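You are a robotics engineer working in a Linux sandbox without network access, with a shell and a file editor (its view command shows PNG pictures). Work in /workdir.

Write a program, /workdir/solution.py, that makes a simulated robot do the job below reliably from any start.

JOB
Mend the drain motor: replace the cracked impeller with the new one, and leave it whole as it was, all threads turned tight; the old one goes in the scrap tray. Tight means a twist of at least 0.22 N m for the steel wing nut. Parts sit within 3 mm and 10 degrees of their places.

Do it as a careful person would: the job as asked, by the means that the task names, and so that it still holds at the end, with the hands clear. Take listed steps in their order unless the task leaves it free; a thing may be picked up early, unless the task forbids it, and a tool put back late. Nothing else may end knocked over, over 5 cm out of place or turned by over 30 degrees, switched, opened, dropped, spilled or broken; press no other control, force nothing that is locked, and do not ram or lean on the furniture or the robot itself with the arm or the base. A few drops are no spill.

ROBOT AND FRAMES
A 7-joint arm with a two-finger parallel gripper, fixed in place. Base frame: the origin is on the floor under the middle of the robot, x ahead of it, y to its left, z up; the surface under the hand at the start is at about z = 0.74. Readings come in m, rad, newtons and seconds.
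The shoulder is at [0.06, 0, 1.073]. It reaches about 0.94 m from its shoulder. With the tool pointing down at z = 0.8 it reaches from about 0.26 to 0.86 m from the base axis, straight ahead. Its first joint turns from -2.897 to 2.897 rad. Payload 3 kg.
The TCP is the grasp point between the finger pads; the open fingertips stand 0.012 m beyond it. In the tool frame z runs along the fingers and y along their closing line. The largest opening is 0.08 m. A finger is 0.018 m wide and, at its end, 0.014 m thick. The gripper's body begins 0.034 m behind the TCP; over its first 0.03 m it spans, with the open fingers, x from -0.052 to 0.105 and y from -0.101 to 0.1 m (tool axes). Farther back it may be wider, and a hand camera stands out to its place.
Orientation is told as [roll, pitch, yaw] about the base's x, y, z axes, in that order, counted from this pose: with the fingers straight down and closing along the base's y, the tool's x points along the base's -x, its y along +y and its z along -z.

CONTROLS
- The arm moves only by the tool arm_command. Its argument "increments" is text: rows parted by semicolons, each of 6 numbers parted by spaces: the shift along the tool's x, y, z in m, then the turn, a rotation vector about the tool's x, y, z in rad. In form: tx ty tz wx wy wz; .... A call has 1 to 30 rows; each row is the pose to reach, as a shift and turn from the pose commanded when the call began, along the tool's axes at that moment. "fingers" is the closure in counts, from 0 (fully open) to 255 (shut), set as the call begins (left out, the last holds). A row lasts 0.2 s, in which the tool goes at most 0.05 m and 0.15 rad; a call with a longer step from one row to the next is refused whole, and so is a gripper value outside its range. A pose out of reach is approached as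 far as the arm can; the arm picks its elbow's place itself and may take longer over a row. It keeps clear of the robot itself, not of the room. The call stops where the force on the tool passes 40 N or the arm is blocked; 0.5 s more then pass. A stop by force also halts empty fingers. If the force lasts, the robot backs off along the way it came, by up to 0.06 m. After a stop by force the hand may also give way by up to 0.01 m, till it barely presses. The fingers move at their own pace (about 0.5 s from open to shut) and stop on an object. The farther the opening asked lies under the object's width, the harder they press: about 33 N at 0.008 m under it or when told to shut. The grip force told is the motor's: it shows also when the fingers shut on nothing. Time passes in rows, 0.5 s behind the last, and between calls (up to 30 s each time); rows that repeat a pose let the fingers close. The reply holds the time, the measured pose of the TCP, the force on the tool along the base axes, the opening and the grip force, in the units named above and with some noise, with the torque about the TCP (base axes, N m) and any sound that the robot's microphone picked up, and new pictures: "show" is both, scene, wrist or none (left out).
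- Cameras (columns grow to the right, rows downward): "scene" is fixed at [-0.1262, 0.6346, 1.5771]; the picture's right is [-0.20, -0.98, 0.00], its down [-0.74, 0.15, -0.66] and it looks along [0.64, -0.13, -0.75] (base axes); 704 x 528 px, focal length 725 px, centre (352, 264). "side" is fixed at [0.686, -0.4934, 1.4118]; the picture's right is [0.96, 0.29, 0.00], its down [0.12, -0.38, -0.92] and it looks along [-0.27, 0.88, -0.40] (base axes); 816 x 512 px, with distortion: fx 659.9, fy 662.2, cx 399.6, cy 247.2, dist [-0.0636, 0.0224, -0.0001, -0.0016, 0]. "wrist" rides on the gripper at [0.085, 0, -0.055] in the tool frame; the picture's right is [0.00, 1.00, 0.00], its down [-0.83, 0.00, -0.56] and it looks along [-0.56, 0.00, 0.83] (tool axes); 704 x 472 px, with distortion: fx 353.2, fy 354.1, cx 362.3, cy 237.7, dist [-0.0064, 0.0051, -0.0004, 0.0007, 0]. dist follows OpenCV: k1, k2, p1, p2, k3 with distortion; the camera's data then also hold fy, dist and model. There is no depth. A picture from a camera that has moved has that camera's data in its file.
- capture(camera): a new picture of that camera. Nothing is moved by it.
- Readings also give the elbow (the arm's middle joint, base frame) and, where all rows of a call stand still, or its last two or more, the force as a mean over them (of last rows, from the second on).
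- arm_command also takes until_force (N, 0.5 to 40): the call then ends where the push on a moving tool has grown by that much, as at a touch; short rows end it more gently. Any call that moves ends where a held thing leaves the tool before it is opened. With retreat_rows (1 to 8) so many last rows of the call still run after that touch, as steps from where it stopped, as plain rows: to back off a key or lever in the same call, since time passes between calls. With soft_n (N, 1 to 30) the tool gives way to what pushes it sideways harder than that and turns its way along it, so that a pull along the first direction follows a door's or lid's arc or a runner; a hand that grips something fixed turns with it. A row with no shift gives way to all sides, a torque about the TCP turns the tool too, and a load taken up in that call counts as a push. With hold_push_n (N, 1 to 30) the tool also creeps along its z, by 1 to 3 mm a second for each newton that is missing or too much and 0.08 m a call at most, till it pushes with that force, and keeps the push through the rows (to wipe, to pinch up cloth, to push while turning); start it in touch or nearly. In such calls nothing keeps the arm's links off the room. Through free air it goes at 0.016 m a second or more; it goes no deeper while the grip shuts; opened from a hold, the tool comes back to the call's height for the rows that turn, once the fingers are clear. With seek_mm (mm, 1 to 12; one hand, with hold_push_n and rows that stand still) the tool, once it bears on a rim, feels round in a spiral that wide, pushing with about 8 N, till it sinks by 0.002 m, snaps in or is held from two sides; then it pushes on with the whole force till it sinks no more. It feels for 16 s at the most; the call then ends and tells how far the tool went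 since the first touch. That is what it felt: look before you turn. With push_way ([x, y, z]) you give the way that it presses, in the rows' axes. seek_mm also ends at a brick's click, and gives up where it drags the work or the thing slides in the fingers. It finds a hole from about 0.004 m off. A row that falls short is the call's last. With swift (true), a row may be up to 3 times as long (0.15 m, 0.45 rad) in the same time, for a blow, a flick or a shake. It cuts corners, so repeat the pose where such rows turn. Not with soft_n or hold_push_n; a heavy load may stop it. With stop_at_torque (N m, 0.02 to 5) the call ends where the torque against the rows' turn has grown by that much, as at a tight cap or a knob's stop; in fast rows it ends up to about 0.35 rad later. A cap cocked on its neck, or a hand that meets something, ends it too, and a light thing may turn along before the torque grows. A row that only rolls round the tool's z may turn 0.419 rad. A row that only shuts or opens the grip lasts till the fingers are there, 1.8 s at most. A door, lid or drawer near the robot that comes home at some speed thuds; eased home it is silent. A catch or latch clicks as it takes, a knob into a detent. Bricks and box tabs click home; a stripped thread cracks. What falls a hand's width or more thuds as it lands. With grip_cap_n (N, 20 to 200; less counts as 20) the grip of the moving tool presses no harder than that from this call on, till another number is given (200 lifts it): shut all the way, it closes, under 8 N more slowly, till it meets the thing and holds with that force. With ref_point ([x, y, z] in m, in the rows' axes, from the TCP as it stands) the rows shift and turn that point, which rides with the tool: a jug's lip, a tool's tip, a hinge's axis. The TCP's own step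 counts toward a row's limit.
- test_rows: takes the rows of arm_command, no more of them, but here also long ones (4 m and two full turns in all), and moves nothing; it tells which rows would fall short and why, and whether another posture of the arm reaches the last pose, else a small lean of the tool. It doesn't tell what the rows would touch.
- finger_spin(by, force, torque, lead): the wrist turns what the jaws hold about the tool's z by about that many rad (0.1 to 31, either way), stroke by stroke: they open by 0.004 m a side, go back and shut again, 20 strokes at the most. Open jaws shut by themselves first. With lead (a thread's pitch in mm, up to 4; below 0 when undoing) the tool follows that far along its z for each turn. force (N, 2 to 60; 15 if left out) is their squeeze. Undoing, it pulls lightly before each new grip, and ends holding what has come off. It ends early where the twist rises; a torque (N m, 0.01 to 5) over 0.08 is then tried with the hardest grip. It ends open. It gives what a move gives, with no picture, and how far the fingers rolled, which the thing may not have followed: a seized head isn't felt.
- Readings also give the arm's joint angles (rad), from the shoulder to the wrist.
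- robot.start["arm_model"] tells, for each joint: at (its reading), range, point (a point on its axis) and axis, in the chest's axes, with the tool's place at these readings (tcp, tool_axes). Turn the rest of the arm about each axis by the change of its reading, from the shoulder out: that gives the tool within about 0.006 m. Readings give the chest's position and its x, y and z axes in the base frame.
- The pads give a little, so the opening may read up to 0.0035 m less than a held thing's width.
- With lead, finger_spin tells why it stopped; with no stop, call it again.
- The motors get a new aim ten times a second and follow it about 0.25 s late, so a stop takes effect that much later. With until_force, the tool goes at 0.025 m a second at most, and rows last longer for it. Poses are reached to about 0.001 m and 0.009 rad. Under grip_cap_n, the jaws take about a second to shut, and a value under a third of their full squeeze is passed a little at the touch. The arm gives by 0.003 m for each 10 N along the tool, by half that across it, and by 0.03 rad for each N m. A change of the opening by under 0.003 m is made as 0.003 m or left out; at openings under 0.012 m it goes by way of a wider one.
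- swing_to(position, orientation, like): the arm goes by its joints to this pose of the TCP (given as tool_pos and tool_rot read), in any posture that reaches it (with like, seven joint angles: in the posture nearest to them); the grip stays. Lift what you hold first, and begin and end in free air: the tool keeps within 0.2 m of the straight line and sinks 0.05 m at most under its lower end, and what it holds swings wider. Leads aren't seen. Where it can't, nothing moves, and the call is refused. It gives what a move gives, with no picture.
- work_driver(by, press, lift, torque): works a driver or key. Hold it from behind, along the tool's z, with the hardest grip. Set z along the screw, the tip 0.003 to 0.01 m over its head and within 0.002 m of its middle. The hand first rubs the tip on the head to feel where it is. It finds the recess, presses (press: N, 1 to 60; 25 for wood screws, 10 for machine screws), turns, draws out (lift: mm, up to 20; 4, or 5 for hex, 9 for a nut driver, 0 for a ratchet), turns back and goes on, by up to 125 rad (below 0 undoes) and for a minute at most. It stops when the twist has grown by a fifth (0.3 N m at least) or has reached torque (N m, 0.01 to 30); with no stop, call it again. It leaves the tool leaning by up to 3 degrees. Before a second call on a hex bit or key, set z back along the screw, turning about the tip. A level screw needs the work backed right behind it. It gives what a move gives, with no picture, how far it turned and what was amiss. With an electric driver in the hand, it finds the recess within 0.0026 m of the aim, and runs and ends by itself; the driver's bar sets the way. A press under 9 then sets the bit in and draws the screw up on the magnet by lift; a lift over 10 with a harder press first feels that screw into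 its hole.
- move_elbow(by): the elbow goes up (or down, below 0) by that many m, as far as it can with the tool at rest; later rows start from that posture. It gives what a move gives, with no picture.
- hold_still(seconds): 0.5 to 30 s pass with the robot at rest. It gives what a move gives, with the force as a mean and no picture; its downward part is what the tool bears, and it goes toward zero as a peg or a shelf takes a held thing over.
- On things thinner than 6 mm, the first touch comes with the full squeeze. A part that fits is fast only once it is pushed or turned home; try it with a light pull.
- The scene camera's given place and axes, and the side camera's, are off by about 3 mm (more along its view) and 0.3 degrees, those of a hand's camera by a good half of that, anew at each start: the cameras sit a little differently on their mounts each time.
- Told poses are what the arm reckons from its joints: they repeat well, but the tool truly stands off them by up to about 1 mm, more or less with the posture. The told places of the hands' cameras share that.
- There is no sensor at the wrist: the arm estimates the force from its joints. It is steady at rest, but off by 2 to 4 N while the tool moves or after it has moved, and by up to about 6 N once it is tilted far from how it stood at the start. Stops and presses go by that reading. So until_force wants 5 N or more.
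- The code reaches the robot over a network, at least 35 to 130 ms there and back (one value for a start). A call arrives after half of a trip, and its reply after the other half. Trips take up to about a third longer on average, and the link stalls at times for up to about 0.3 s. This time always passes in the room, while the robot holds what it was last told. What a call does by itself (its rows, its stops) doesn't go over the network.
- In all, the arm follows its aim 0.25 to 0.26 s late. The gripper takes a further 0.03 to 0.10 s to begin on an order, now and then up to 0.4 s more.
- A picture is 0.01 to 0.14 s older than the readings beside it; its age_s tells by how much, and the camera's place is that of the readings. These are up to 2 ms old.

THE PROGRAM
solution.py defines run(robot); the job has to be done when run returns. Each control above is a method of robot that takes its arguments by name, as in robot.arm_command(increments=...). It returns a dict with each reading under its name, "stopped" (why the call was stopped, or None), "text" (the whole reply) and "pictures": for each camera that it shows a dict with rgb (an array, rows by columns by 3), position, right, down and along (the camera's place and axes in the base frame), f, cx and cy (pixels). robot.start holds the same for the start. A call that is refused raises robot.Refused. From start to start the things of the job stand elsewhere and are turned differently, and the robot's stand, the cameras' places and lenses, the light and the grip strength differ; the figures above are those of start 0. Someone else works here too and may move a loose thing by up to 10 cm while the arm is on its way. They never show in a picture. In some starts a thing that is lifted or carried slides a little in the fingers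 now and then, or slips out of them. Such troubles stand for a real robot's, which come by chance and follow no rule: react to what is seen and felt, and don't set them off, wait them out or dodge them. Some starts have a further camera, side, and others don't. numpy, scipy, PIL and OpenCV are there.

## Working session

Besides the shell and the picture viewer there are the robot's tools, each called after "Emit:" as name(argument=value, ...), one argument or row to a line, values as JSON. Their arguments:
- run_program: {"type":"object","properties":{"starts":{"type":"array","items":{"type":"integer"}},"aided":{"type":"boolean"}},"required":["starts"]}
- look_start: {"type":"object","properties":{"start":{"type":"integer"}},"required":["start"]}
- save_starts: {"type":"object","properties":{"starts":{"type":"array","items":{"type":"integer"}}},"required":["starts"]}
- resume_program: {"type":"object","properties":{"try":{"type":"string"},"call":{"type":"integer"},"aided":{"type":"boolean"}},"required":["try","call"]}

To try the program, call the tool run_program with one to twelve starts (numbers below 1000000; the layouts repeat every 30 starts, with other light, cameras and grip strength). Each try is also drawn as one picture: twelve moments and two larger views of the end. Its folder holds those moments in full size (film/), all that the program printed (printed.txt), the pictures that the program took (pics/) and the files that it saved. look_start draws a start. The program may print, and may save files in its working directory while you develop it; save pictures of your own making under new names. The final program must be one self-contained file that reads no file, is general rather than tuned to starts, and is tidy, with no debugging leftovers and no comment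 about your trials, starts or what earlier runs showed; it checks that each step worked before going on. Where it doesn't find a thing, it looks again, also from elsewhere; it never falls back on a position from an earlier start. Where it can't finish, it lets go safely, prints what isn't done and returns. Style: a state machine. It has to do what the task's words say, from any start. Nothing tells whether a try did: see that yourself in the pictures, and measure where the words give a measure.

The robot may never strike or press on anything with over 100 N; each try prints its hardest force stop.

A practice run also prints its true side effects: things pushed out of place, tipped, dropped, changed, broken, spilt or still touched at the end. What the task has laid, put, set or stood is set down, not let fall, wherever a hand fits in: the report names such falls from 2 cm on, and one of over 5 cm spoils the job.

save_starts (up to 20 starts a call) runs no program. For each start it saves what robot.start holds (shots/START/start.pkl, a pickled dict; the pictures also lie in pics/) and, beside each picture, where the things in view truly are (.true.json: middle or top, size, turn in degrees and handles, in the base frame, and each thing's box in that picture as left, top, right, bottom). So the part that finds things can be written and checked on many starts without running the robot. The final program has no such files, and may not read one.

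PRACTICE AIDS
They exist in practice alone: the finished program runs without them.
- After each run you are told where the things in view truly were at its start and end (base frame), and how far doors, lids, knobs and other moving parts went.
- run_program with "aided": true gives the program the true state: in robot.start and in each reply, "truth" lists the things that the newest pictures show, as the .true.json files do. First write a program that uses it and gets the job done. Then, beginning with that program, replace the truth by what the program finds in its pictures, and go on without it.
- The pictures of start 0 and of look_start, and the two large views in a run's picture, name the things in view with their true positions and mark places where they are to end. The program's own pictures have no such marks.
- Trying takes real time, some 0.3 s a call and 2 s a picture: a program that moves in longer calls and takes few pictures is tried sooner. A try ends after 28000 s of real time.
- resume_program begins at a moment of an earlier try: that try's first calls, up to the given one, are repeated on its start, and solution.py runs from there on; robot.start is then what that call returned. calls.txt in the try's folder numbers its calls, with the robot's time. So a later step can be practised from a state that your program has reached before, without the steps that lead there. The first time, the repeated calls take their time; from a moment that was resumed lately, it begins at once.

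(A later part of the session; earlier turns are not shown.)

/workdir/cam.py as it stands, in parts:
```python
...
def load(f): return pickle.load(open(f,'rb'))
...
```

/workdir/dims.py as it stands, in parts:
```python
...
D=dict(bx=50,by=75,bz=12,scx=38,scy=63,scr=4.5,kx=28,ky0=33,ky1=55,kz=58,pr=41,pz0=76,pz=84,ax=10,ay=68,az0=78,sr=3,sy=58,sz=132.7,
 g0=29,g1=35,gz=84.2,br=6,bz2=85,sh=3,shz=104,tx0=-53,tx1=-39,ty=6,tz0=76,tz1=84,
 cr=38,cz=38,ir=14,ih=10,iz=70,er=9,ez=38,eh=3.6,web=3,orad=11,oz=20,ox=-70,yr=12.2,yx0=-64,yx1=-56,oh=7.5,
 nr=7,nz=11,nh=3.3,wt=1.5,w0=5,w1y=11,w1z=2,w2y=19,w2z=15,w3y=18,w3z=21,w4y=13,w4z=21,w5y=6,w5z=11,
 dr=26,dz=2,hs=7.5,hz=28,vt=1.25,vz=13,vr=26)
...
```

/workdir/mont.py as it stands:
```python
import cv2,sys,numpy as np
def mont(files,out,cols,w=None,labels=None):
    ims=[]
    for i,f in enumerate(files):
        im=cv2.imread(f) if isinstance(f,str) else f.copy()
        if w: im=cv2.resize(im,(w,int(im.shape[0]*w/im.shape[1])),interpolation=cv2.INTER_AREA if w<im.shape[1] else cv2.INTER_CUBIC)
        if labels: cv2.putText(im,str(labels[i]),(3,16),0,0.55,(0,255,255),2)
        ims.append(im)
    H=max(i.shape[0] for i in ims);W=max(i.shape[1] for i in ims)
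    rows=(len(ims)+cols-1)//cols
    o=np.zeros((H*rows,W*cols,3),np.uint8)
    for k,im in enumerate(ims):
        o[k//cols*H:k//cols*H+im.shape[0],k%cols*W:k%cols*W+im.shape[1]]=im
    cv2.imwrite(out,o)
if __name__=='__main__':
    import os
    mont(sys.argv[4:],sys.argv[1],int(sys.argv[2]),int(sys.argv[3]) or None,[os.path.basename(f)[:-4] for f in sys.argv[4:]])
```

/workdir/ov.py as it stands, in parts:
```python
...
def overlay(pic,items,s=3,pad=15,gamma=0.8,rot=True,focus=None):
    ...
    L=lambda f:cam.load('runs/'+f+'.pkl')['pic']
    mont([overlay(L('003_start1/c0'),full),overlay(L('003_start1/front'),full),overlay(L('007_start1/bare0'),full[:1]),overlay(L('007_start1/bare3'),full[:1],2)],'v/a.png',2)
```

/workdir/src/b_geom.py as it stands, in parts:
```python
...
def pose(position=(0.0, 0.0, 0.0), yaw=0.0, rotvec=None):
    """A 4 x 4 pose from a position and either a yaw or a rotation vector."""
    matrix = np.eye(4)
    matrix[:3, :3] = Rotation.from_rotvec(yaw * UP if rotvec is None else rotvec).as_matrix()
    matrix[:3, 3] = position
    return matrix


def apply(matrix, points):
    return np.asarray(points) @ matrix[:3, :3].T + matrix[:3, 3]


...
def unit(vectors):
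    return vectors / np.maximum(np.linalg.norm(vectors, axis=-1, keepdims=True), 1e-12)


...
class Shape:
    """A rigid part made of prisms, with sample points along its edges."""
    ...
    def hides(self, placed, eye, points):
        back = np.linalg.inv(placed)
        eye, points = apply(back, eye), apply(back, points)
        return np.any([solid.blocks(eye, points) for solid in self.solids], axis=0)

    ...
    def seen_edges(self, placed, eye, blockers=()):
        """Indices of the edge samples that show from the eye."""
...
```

View /workdir/v/a.png

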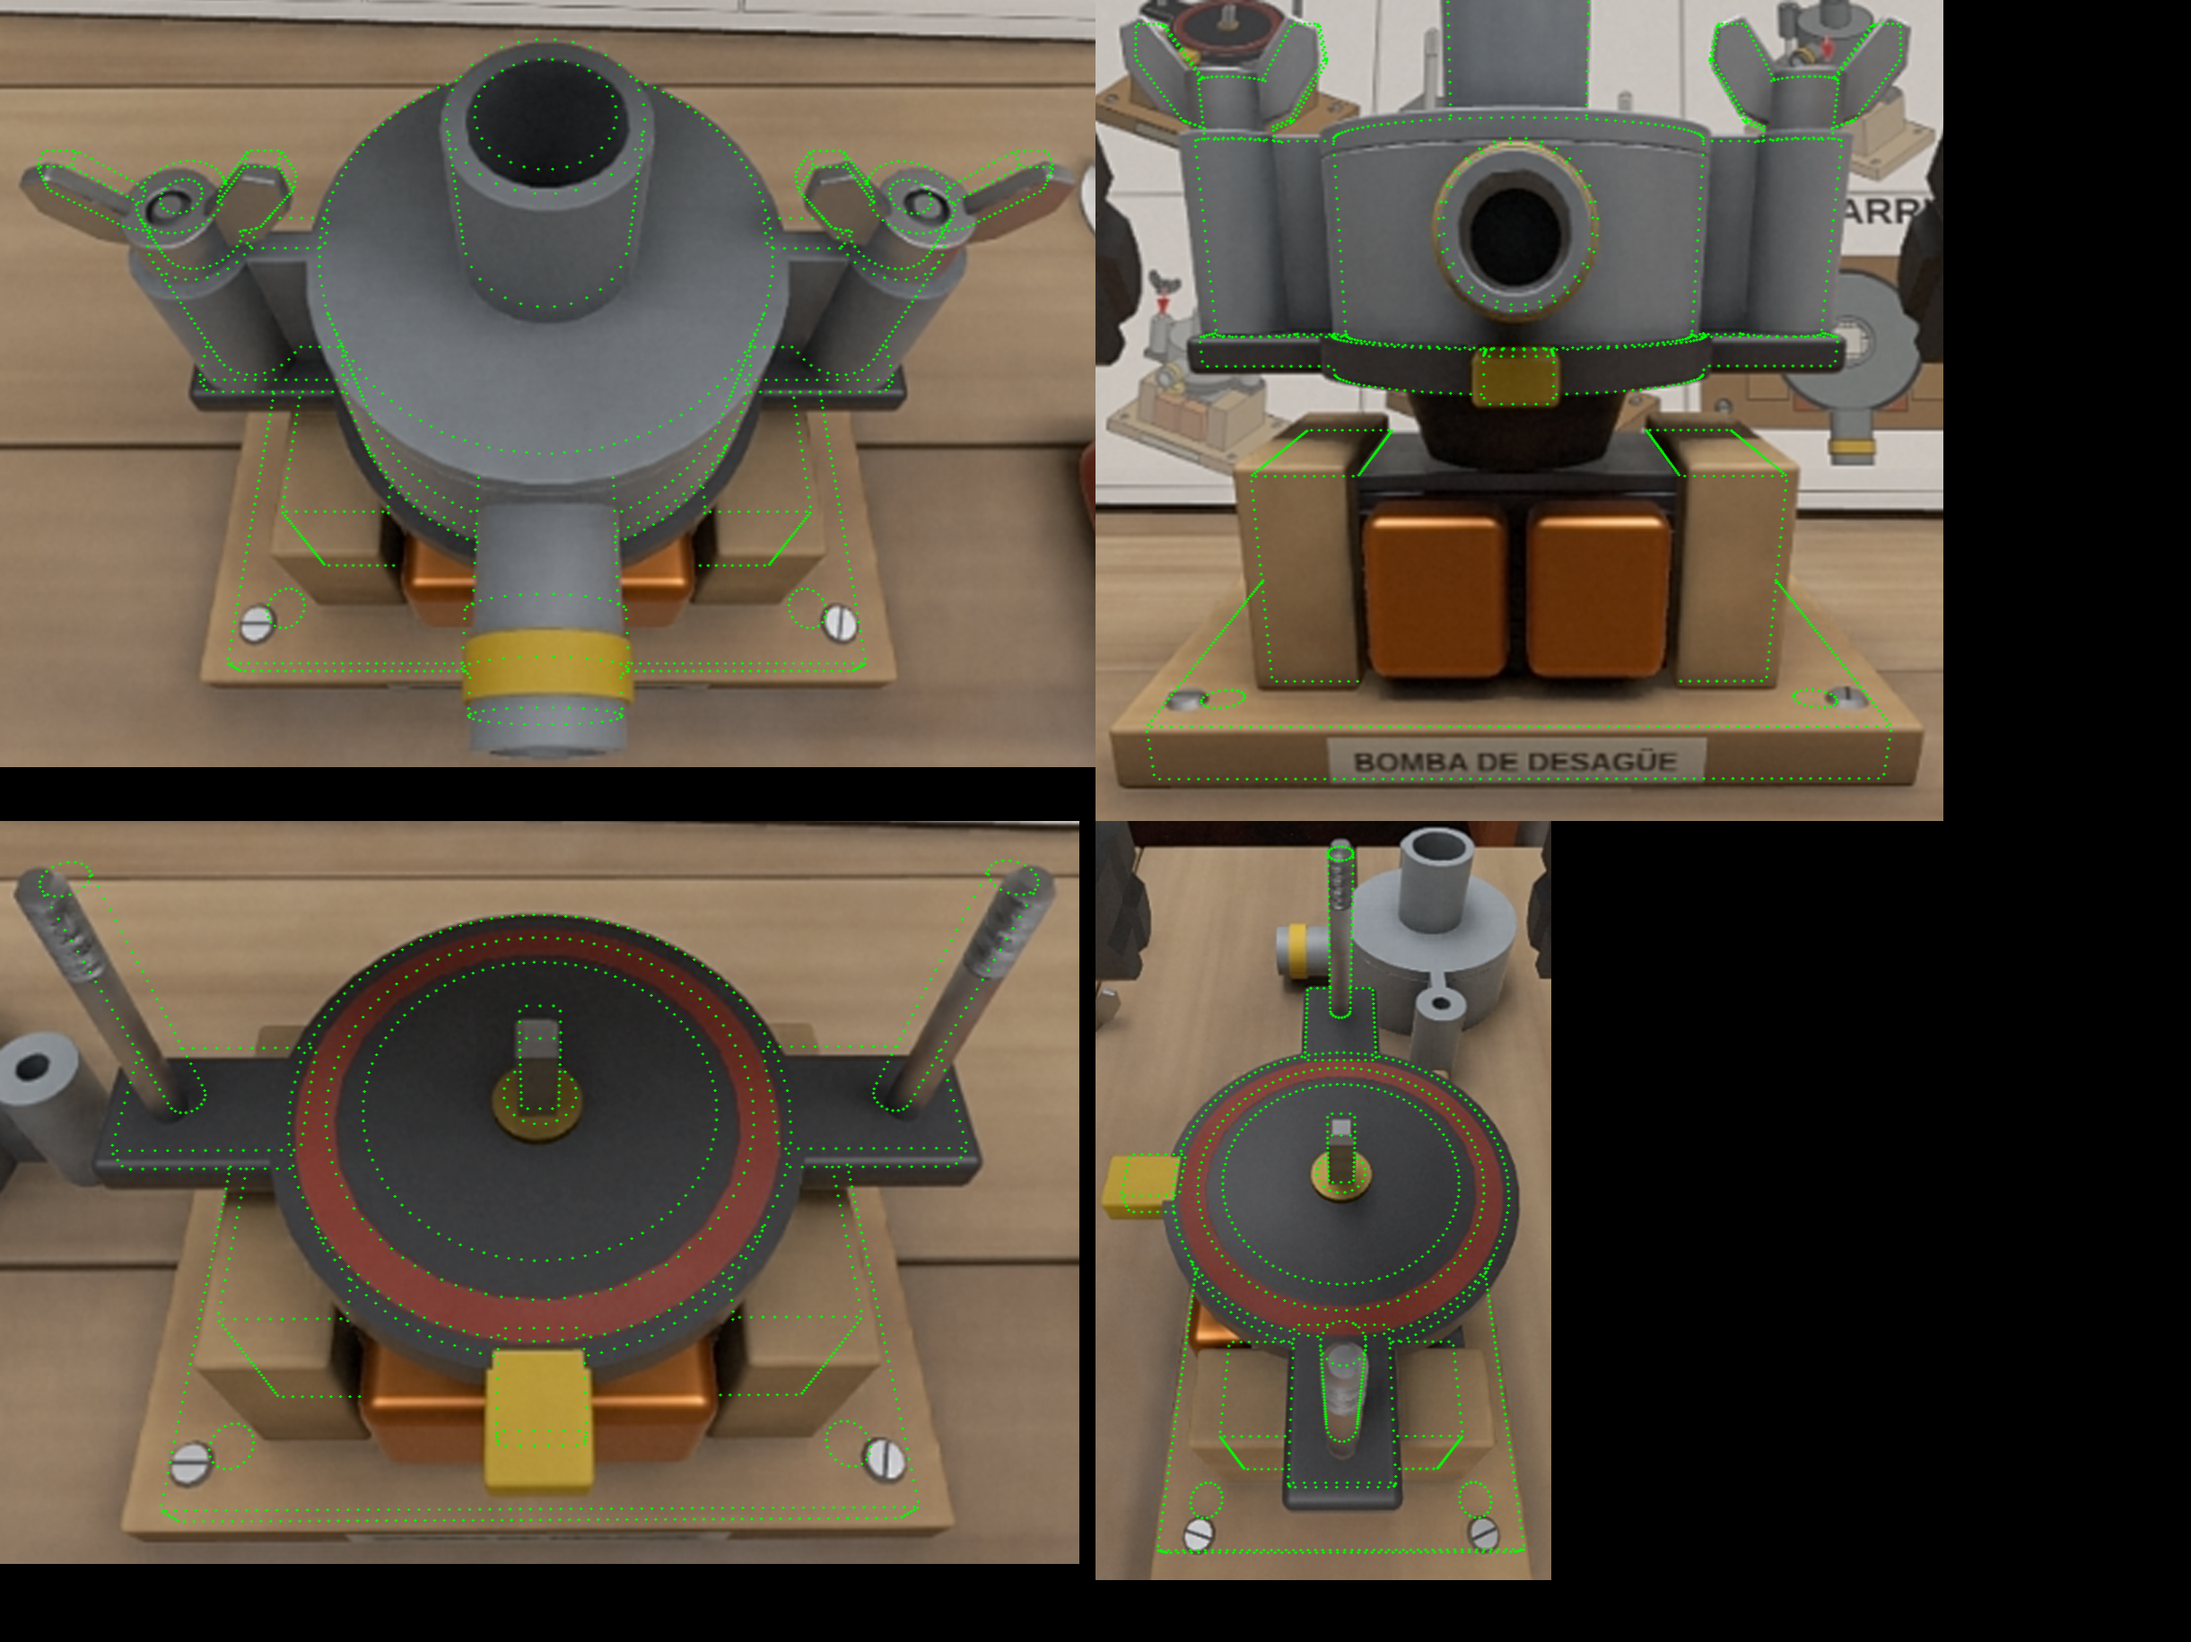

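```bash
cd /workdir; cat > src/d_view.py <<'E'


# ------------------------------------------------------------------ vision

class View:
    """One picture, freed of distortion, with its camera and its edges."""

    BINS = 12
    EDGE = 0.02

    def __init__(self, picture, mount=None, blockers=()):
        self.focal = np.array([picture["f"], picture.get("fy", picture["f"])])
        self.centre = np.array([picture["cx"], picture["cy"]]) - 0.5
        lens = np.array([[self.focal[0], 0, self.centre[0]], [0, self.focal[1], self.centre[1]], [0, 0, 1]])
        rgb = np.asarray(picture["rgb"], np.float32)
        self.size = np.array(rgb.shape[1::-1])
        maps = cv2.initUndistortRectifyMap(lens, np.array(picture.get("dist", np.zeros(5)), float),
                                           None, lens, rgb.shape[1::-1], cv2.CV_32FC1)
        rgb = cv2.remap(rgb, *maps, cv2.INTER_CUBIC, borderMode=cv2.BORDER_REPLICATE)
        self.rgb = cv2.GaussianBlur(np.clip(rgb, 0, 255), (0, 0), 0.8)
        self.told = pose(picture["position"])
        self.told[:3, :3] = np.array([picture["right"], picture["down"], picture["along"]]).T
        self.camera = self.told if mount is None else self.told @ mount
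        self.blockers = list(blockers)
        tone = np.log(self.rgb + 30)
        self.dx = cv2.Sobel(tone, cv2.CV_32F, 1, 0, scale=1 / 8)
        self.dy = cv2.Sobel(tone, cv2.CV_32F, 0, 1, scale=1 / 8)
        self._responses = {}

    @property
    def eye(self):
        return self.camera[:3, 3]

    def project(self, points, camera=None):
        camera = self.camera if camera is None else camera
        local = (points - camera[:3, 3]) @ camera[:3, :3]
        return self.centre + self.focal * local[..., :2] / np.maximum(local[..., 2:], 1e-3)

    def on_level(self, pixels, height):
        """Where the pixels' rays meet a level plane."""
        flat = (np.asarray(pixels, float) - self.centre) / self.focal
        rays = np.concatenate([flat, np.ones_like(flat[..., :1])], axis=-1) @ self.camera[:3, :3].T
        return self.eye + rays * (height - self.eye[2]) / np.minimum(rays[..., 2:], -1e-6)

    def inside(self, pixels, border=3):
        return np.all((pixels >= border) & (pixels < self.size - 1 - border), axis=-1)

    def shows(self, points):
        """Which points lie in the picture and are not hidden by the hand."""
        seen = self.inside(self.project(points))
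        for shape, where in self.blockers:
            seen &= ~shape.hides(where, self.eye, points)
        return seen

    def colours(self, pixels):
        column, row = np.moveaxis(np.clip(np.round(pixels), 0, self.size - 1).astype(int), -1, 0)
        return self.rgb[row, column]

    def outline(self, shape, placed, blockers=()):
        """The part's visible edge samples: model points, pixels and edge normals."""
        index = shape.seen_edges(placed, self.eye, [*self.blockers, *blockers])
        points, tangents = shape.points[index], shape.tangents[index]
        pixels = self.project(apply(placed, points))
        along = unit(self.project(apply(placed, points + 0.1 * MM * tangents)) - pixels)
        keep = self.inside(pixels)
        return points[keep], pixels[keep], np.c_[-along[:, 1], along[:, 0]][keep]

    def nearest_edges(self, pixels, normals, reach):
        """Offsets along the normals to the likeliest edges, and the trust in each."""
        steps = np.arange(-reach - 1, reach + 1.01, 0.5)
        grid = (pixels[:, None] + steps[:, None] * normals[:, None]).astype(np.float32)
        dx, dy = (cv2.remap(image, grid, None, cv2.INTER_LINEAR) for image in (self.dx, self.dy))
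        nx, ny = normals[:, :1, None], normals[:, 1:, None]
        across = np.sqrt(np.mean((dx * nx + dy * ny) ** 2, axis=2))
        along = np.sqrt(np.mean((dx * ny - dy * nx) ** 2, axis=2))
        before, middle, after = across[:, :-2], across[:, 1:-1], across[:, 2:]
        peak = (middle >= before) & (middle > after) & (middle > 1.5 * along[:, 1:-1])
        strength = peak * middle / (middle + self.EDGE)
        best = np.argmax(strength * np.exp(-0.5 * (steps[1:-1] / reach) ** 2), axis=1)
        at = np.arange(len(pixels)), best
        bend = np.minimum(before[at] - 2 * middle[at] + after[at], -1e-9)
        return steps[1:-1][best] + 0.25 * np.clip((before[at] - after[at]) / bend, -1, 1), strength[at]
E
cat > ba.py <<'E'
from ov import *
import sys,json
exec(open('src/d_view.py').read())
D.update(by=82,scx=40,scy=72,scr=4,kx=32,ky0=32,ky1=56,kz=60,pr=42,g0=31,g1=37,br=7,tx0=-56,ty=7,cr=38,cz=40,orad=11.5,ox=-70,ir=13.7,ih=10.5,ay=68)
import os
if os.path.exists('D.json'): D.update(json.load(open('D.json')))
fing=Shape([box((-10,10),(-1,15),(-12,13)),box((-11,11),(0,28),(-40,-6))],5)
def V(f):
    d=cam.load('runs/'+f+'.pkl'); T=pose(d['p']); T[:3,:3]=d['R']; w=d['width']/2
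    v=View(d['pic'],None,[(fing,T@pose((0,w,0))),(fing,T@pose((0,-w,0),np.pi))]); v.pic=d['pic']; v.name=f; return v
views=[(V('003_start1/'+n),'full') for n in('over','c0','c1','nutside','front','nut0','nut1')]+[(V('007_start1/bare%d'%k),'bare') for k in range(5)]+[(V('007_start1/nonuts'),'nonuts')]+[(V('003_start1/imp%d'%k),'imp') for k in range(2)]
fixed={'bx_','sy','pz','iz','hz','dr','sz','w3z'}
names=[k for k in D if k not in fixed]
x0=np.r_[np.zeros(6),0.2616,0.4808,np.pi/4,0.460,0.402,np.radians(177),[D[k]*MM for k in names]]
if os.path.exists('x.npy'): x0[:12]=np.load('x.npy')
import copy
def mk(prisms,spacing,ref=None):
    if ref is None: return Shape(prisms,spacing)
    # same sampling as ref
    pts=[]
    for p,q in zip(prisms,ref.prisms):
        if not p.drawn: continue
        edges=np.arange(len(q.starts)//(3 if q.flat else 1)); L=np.linalg.norm((q.ends-q.starts)[edges],axis=1)
        c=np.maximum(1,np.round(L/(spacing*MM))).astype(int); idx=np.repeat(edges,c); sh=np.concatenate([(np.arange(n)+.5)/n for n in c])
        pts.append(p.starts[idx]+sh[:,None]*(p.ends-p.starts)[idx])
    s=copy.copy(ref); s.points=np.concatenate(pts); return s
def world(x,ref=None):
    d=dict(D); d.update({k:v/MM for k,v in zip(names,x[12:])})
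    sh=[mk(f(d),sp,ref and ref[i]) for i,(f,sp) in enumerate([(stand,2),(cover,2),(nut,1),(impeller,1.5)])]
    T=pose((x[6],x[7],0.74),x[8])
    full=[(sh[0],T),(sh[1],T@pose((0,0,0.084))),(sh[2],T@pose((0,0.058,0.122))),(sh[2],T@pose((0,-0.058,0.122)))]
    return sh,dict(full=full,bare=full[:1],nonuts=full[:2],imp=[(sh[3],pose((x[9],x[10],0.74),x[11]))]),pose(x[:3],rotvec=x[3:6]),d
x=x0.copy()
for reach in eval(sys.argv[1]):
    sh,W,M,d=world(x); obs=[]
    for v,kind in views:
        v.camera=v.told@M; items=W[kind]
        for k,(s,T) in enumerate(items):
            idx=s.seen_edges(T,v.eye,v.blockers+[y for j,y in enumerate(items) if j!=k])
            px=v.project(apply(T,s.points[idx])); al=unit(v.project(apply(T,s.points[idx]+1e-4*s.tangents[idx]))-px); keep=v.inside(px)
            if keep.sum()==0: continue
            idx,px,n=idx[keep],px[keep],np.c_[-al[:,1],al[:,0]][keep]
            off,w=v.nearest_edges(px,n,reach); obs.append((v,kind,k,idx,px+off[:,None]*n,n,w))
    def res(x):
        _,W,M,_=world(x,sh)
        return np.concatenate([np.sum((v.project(apply(W[kind][k][1],W[kind][k][0].points[idx]),v.told@M)-t)*n,1) for v,kind,k,idx,t,n,w in obs])
    r=res(x); J=np.stack([(res(x+1e-6*e)-r)/1e-6 for e in np.eye(len(x))],1); w0=np.concatenate([o[-1] for o in obs])**2
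    P=np.r_[np.full(3,1/0.01),np.full(3,1/0.02),np.full(6,1/0.1),np.full(len(names),1/0.001)]**2
    dx=np.zeros(len(x))
    for it in range(8):
        e=r+J@dx; w=w0/(1+(e/(0.3*reach))**2)**2
        dx=-np.linalg.solve(J.T@(J*w[:,None])+np.diag(P),J.T@(w*r)+P*(x-x0))
    x+=dx; print(reach,'med',np.median(np.abs(e[w0>.2])).round(3),(x[:3]/MM).round(2),x[3:6].round(4),x[6:12].round(4))
sh,W,M,d=world(x); print({k:round(float(v),1) for k,v in d.items()}); json.dump(d,open('D.json','w')); np.save('x.npy',x[:12])
def pic(v):
    c=v.told@M; return dict(v.pic,position=c[:3,3],right=c[:3,0],down=c[:3,1],along=c[:3,2])
o=lambda i,s:overlay(pic(views[i][0]),W[views[i][1]],s)
mont([o(1,2),o(4,2),o(7,2),o(14,4),o(5,2)[:,:760],o(3,2)],'v/a.png',3)
E
rm -f D.json x.npy; python3 ba.py "[7,6,5,4,3,3,2,2]"
```

```text
7 med 1.205 [ 0.14 -0.44  3.81] [-0.0051 -0.0004  0.0016] [0.2614 0.481  0.7846 0.4589 0.4011 3.0963]
6 med 0.814 [0.19 0.82 5.27] [-0.0018 -0.0001  0.0013] [0.2612 0.481  0.7846 0.4595 0.4018 3.0975]
5 med 0.554 [0.15 1.44 5.54] [-0.0004  0.0002  0.001 ] [0.2612 0.481  0.7852 0.4598 0.4021 3.0977]
4 med 0.471 [0.15 1.5  5.61] [-0.      0.0002  0.0011] [0.2612 0.481  0.785  0.4598 0.4021 3.0976]
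3 med 0.427 [0.15 1.48 5.66] [-0.      0.0001  0.001 ] [0.2612 0.481  0.7851 0.4598 0.4021 3.0977]
3 med 0.42 [0.16 1.48 5.66] [-0.0001  0.0001  0.001 ] [0.2612 0.481  0.7852 0.4598 0.4021 3.0978]
2 med 0.398 [0.16 1.46 5.67] [-0.0002 -0.      0.001 ] [0.2612 0.4811 0.7851 0.4598 0.402  3.098 ]
2 med 0.398 [0.16 1.45 5.67] [-0.0002 -0.      0.001 ] [0.2612 0.481  0.7851 0.4598 0.402  3.098 ]
{'bx': 48.0, 'by': 79.9, 'bz': 12.4, 'scx': 37.6, 'scy': 68.9, 'scr': 3.5, 'kx': 33.5, 'ky0': 30.7, 'ky1': 54.8, 'kz': 60.9, 'pr': 38.2, 'pz0': 75.5, 'pz': 84.0, 'ax': 10.5, 'ay': 68.0, 'az0': 83.8, 'sr': 2.9, 'sy': 58.0, 'sz': 132.7, 'g0': 31.8, 'g1': 38.2, 'gz': 84.2, 'br': 7.2, 'bz2': 86.0, 'sh': 3.0, 'shz': 103.1, 'tx0': -55.9, 'tx1': -38.8, 'ty': 6.9, 'tz0': 76.7, 'tz1': 83.9, 'cr': 39.0, 'cz': 37.6, 'ir': 10.9, 'ih': 10.9, 'iz': 70.0, 'er': 9.9, 'ez': 37.4, 'eh': 3.8, 'web': 3.0, 'orad': 11.1, 'oz': 18.1, 'ox': -64.0, 'yr': 12.1, 'yx0': -64.1, 'yx1': -56.2, 'oh': 7.5, 'nr': 7.4, 'nz': 10.7, 'nh': 3.5, 'wt': 1.4, 'w0': 5.7, 'w1y': 12.5, 'w1z': 1.5, 'w2y': 18.9, 'w2z': 12.2, 'w3y': 19.1, 'w3z': 21.0, 'w4y': 14.2, 'w4z': 21.0, 'w5y': 5.6, 'w5z': 11.0, 'dr': 26.0, 'dz': 2.2, 'hs': 7.2, 'hz': 28.0, 'vt': 1.4, 'vz': 14.2, 'vr': 25.8}
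```

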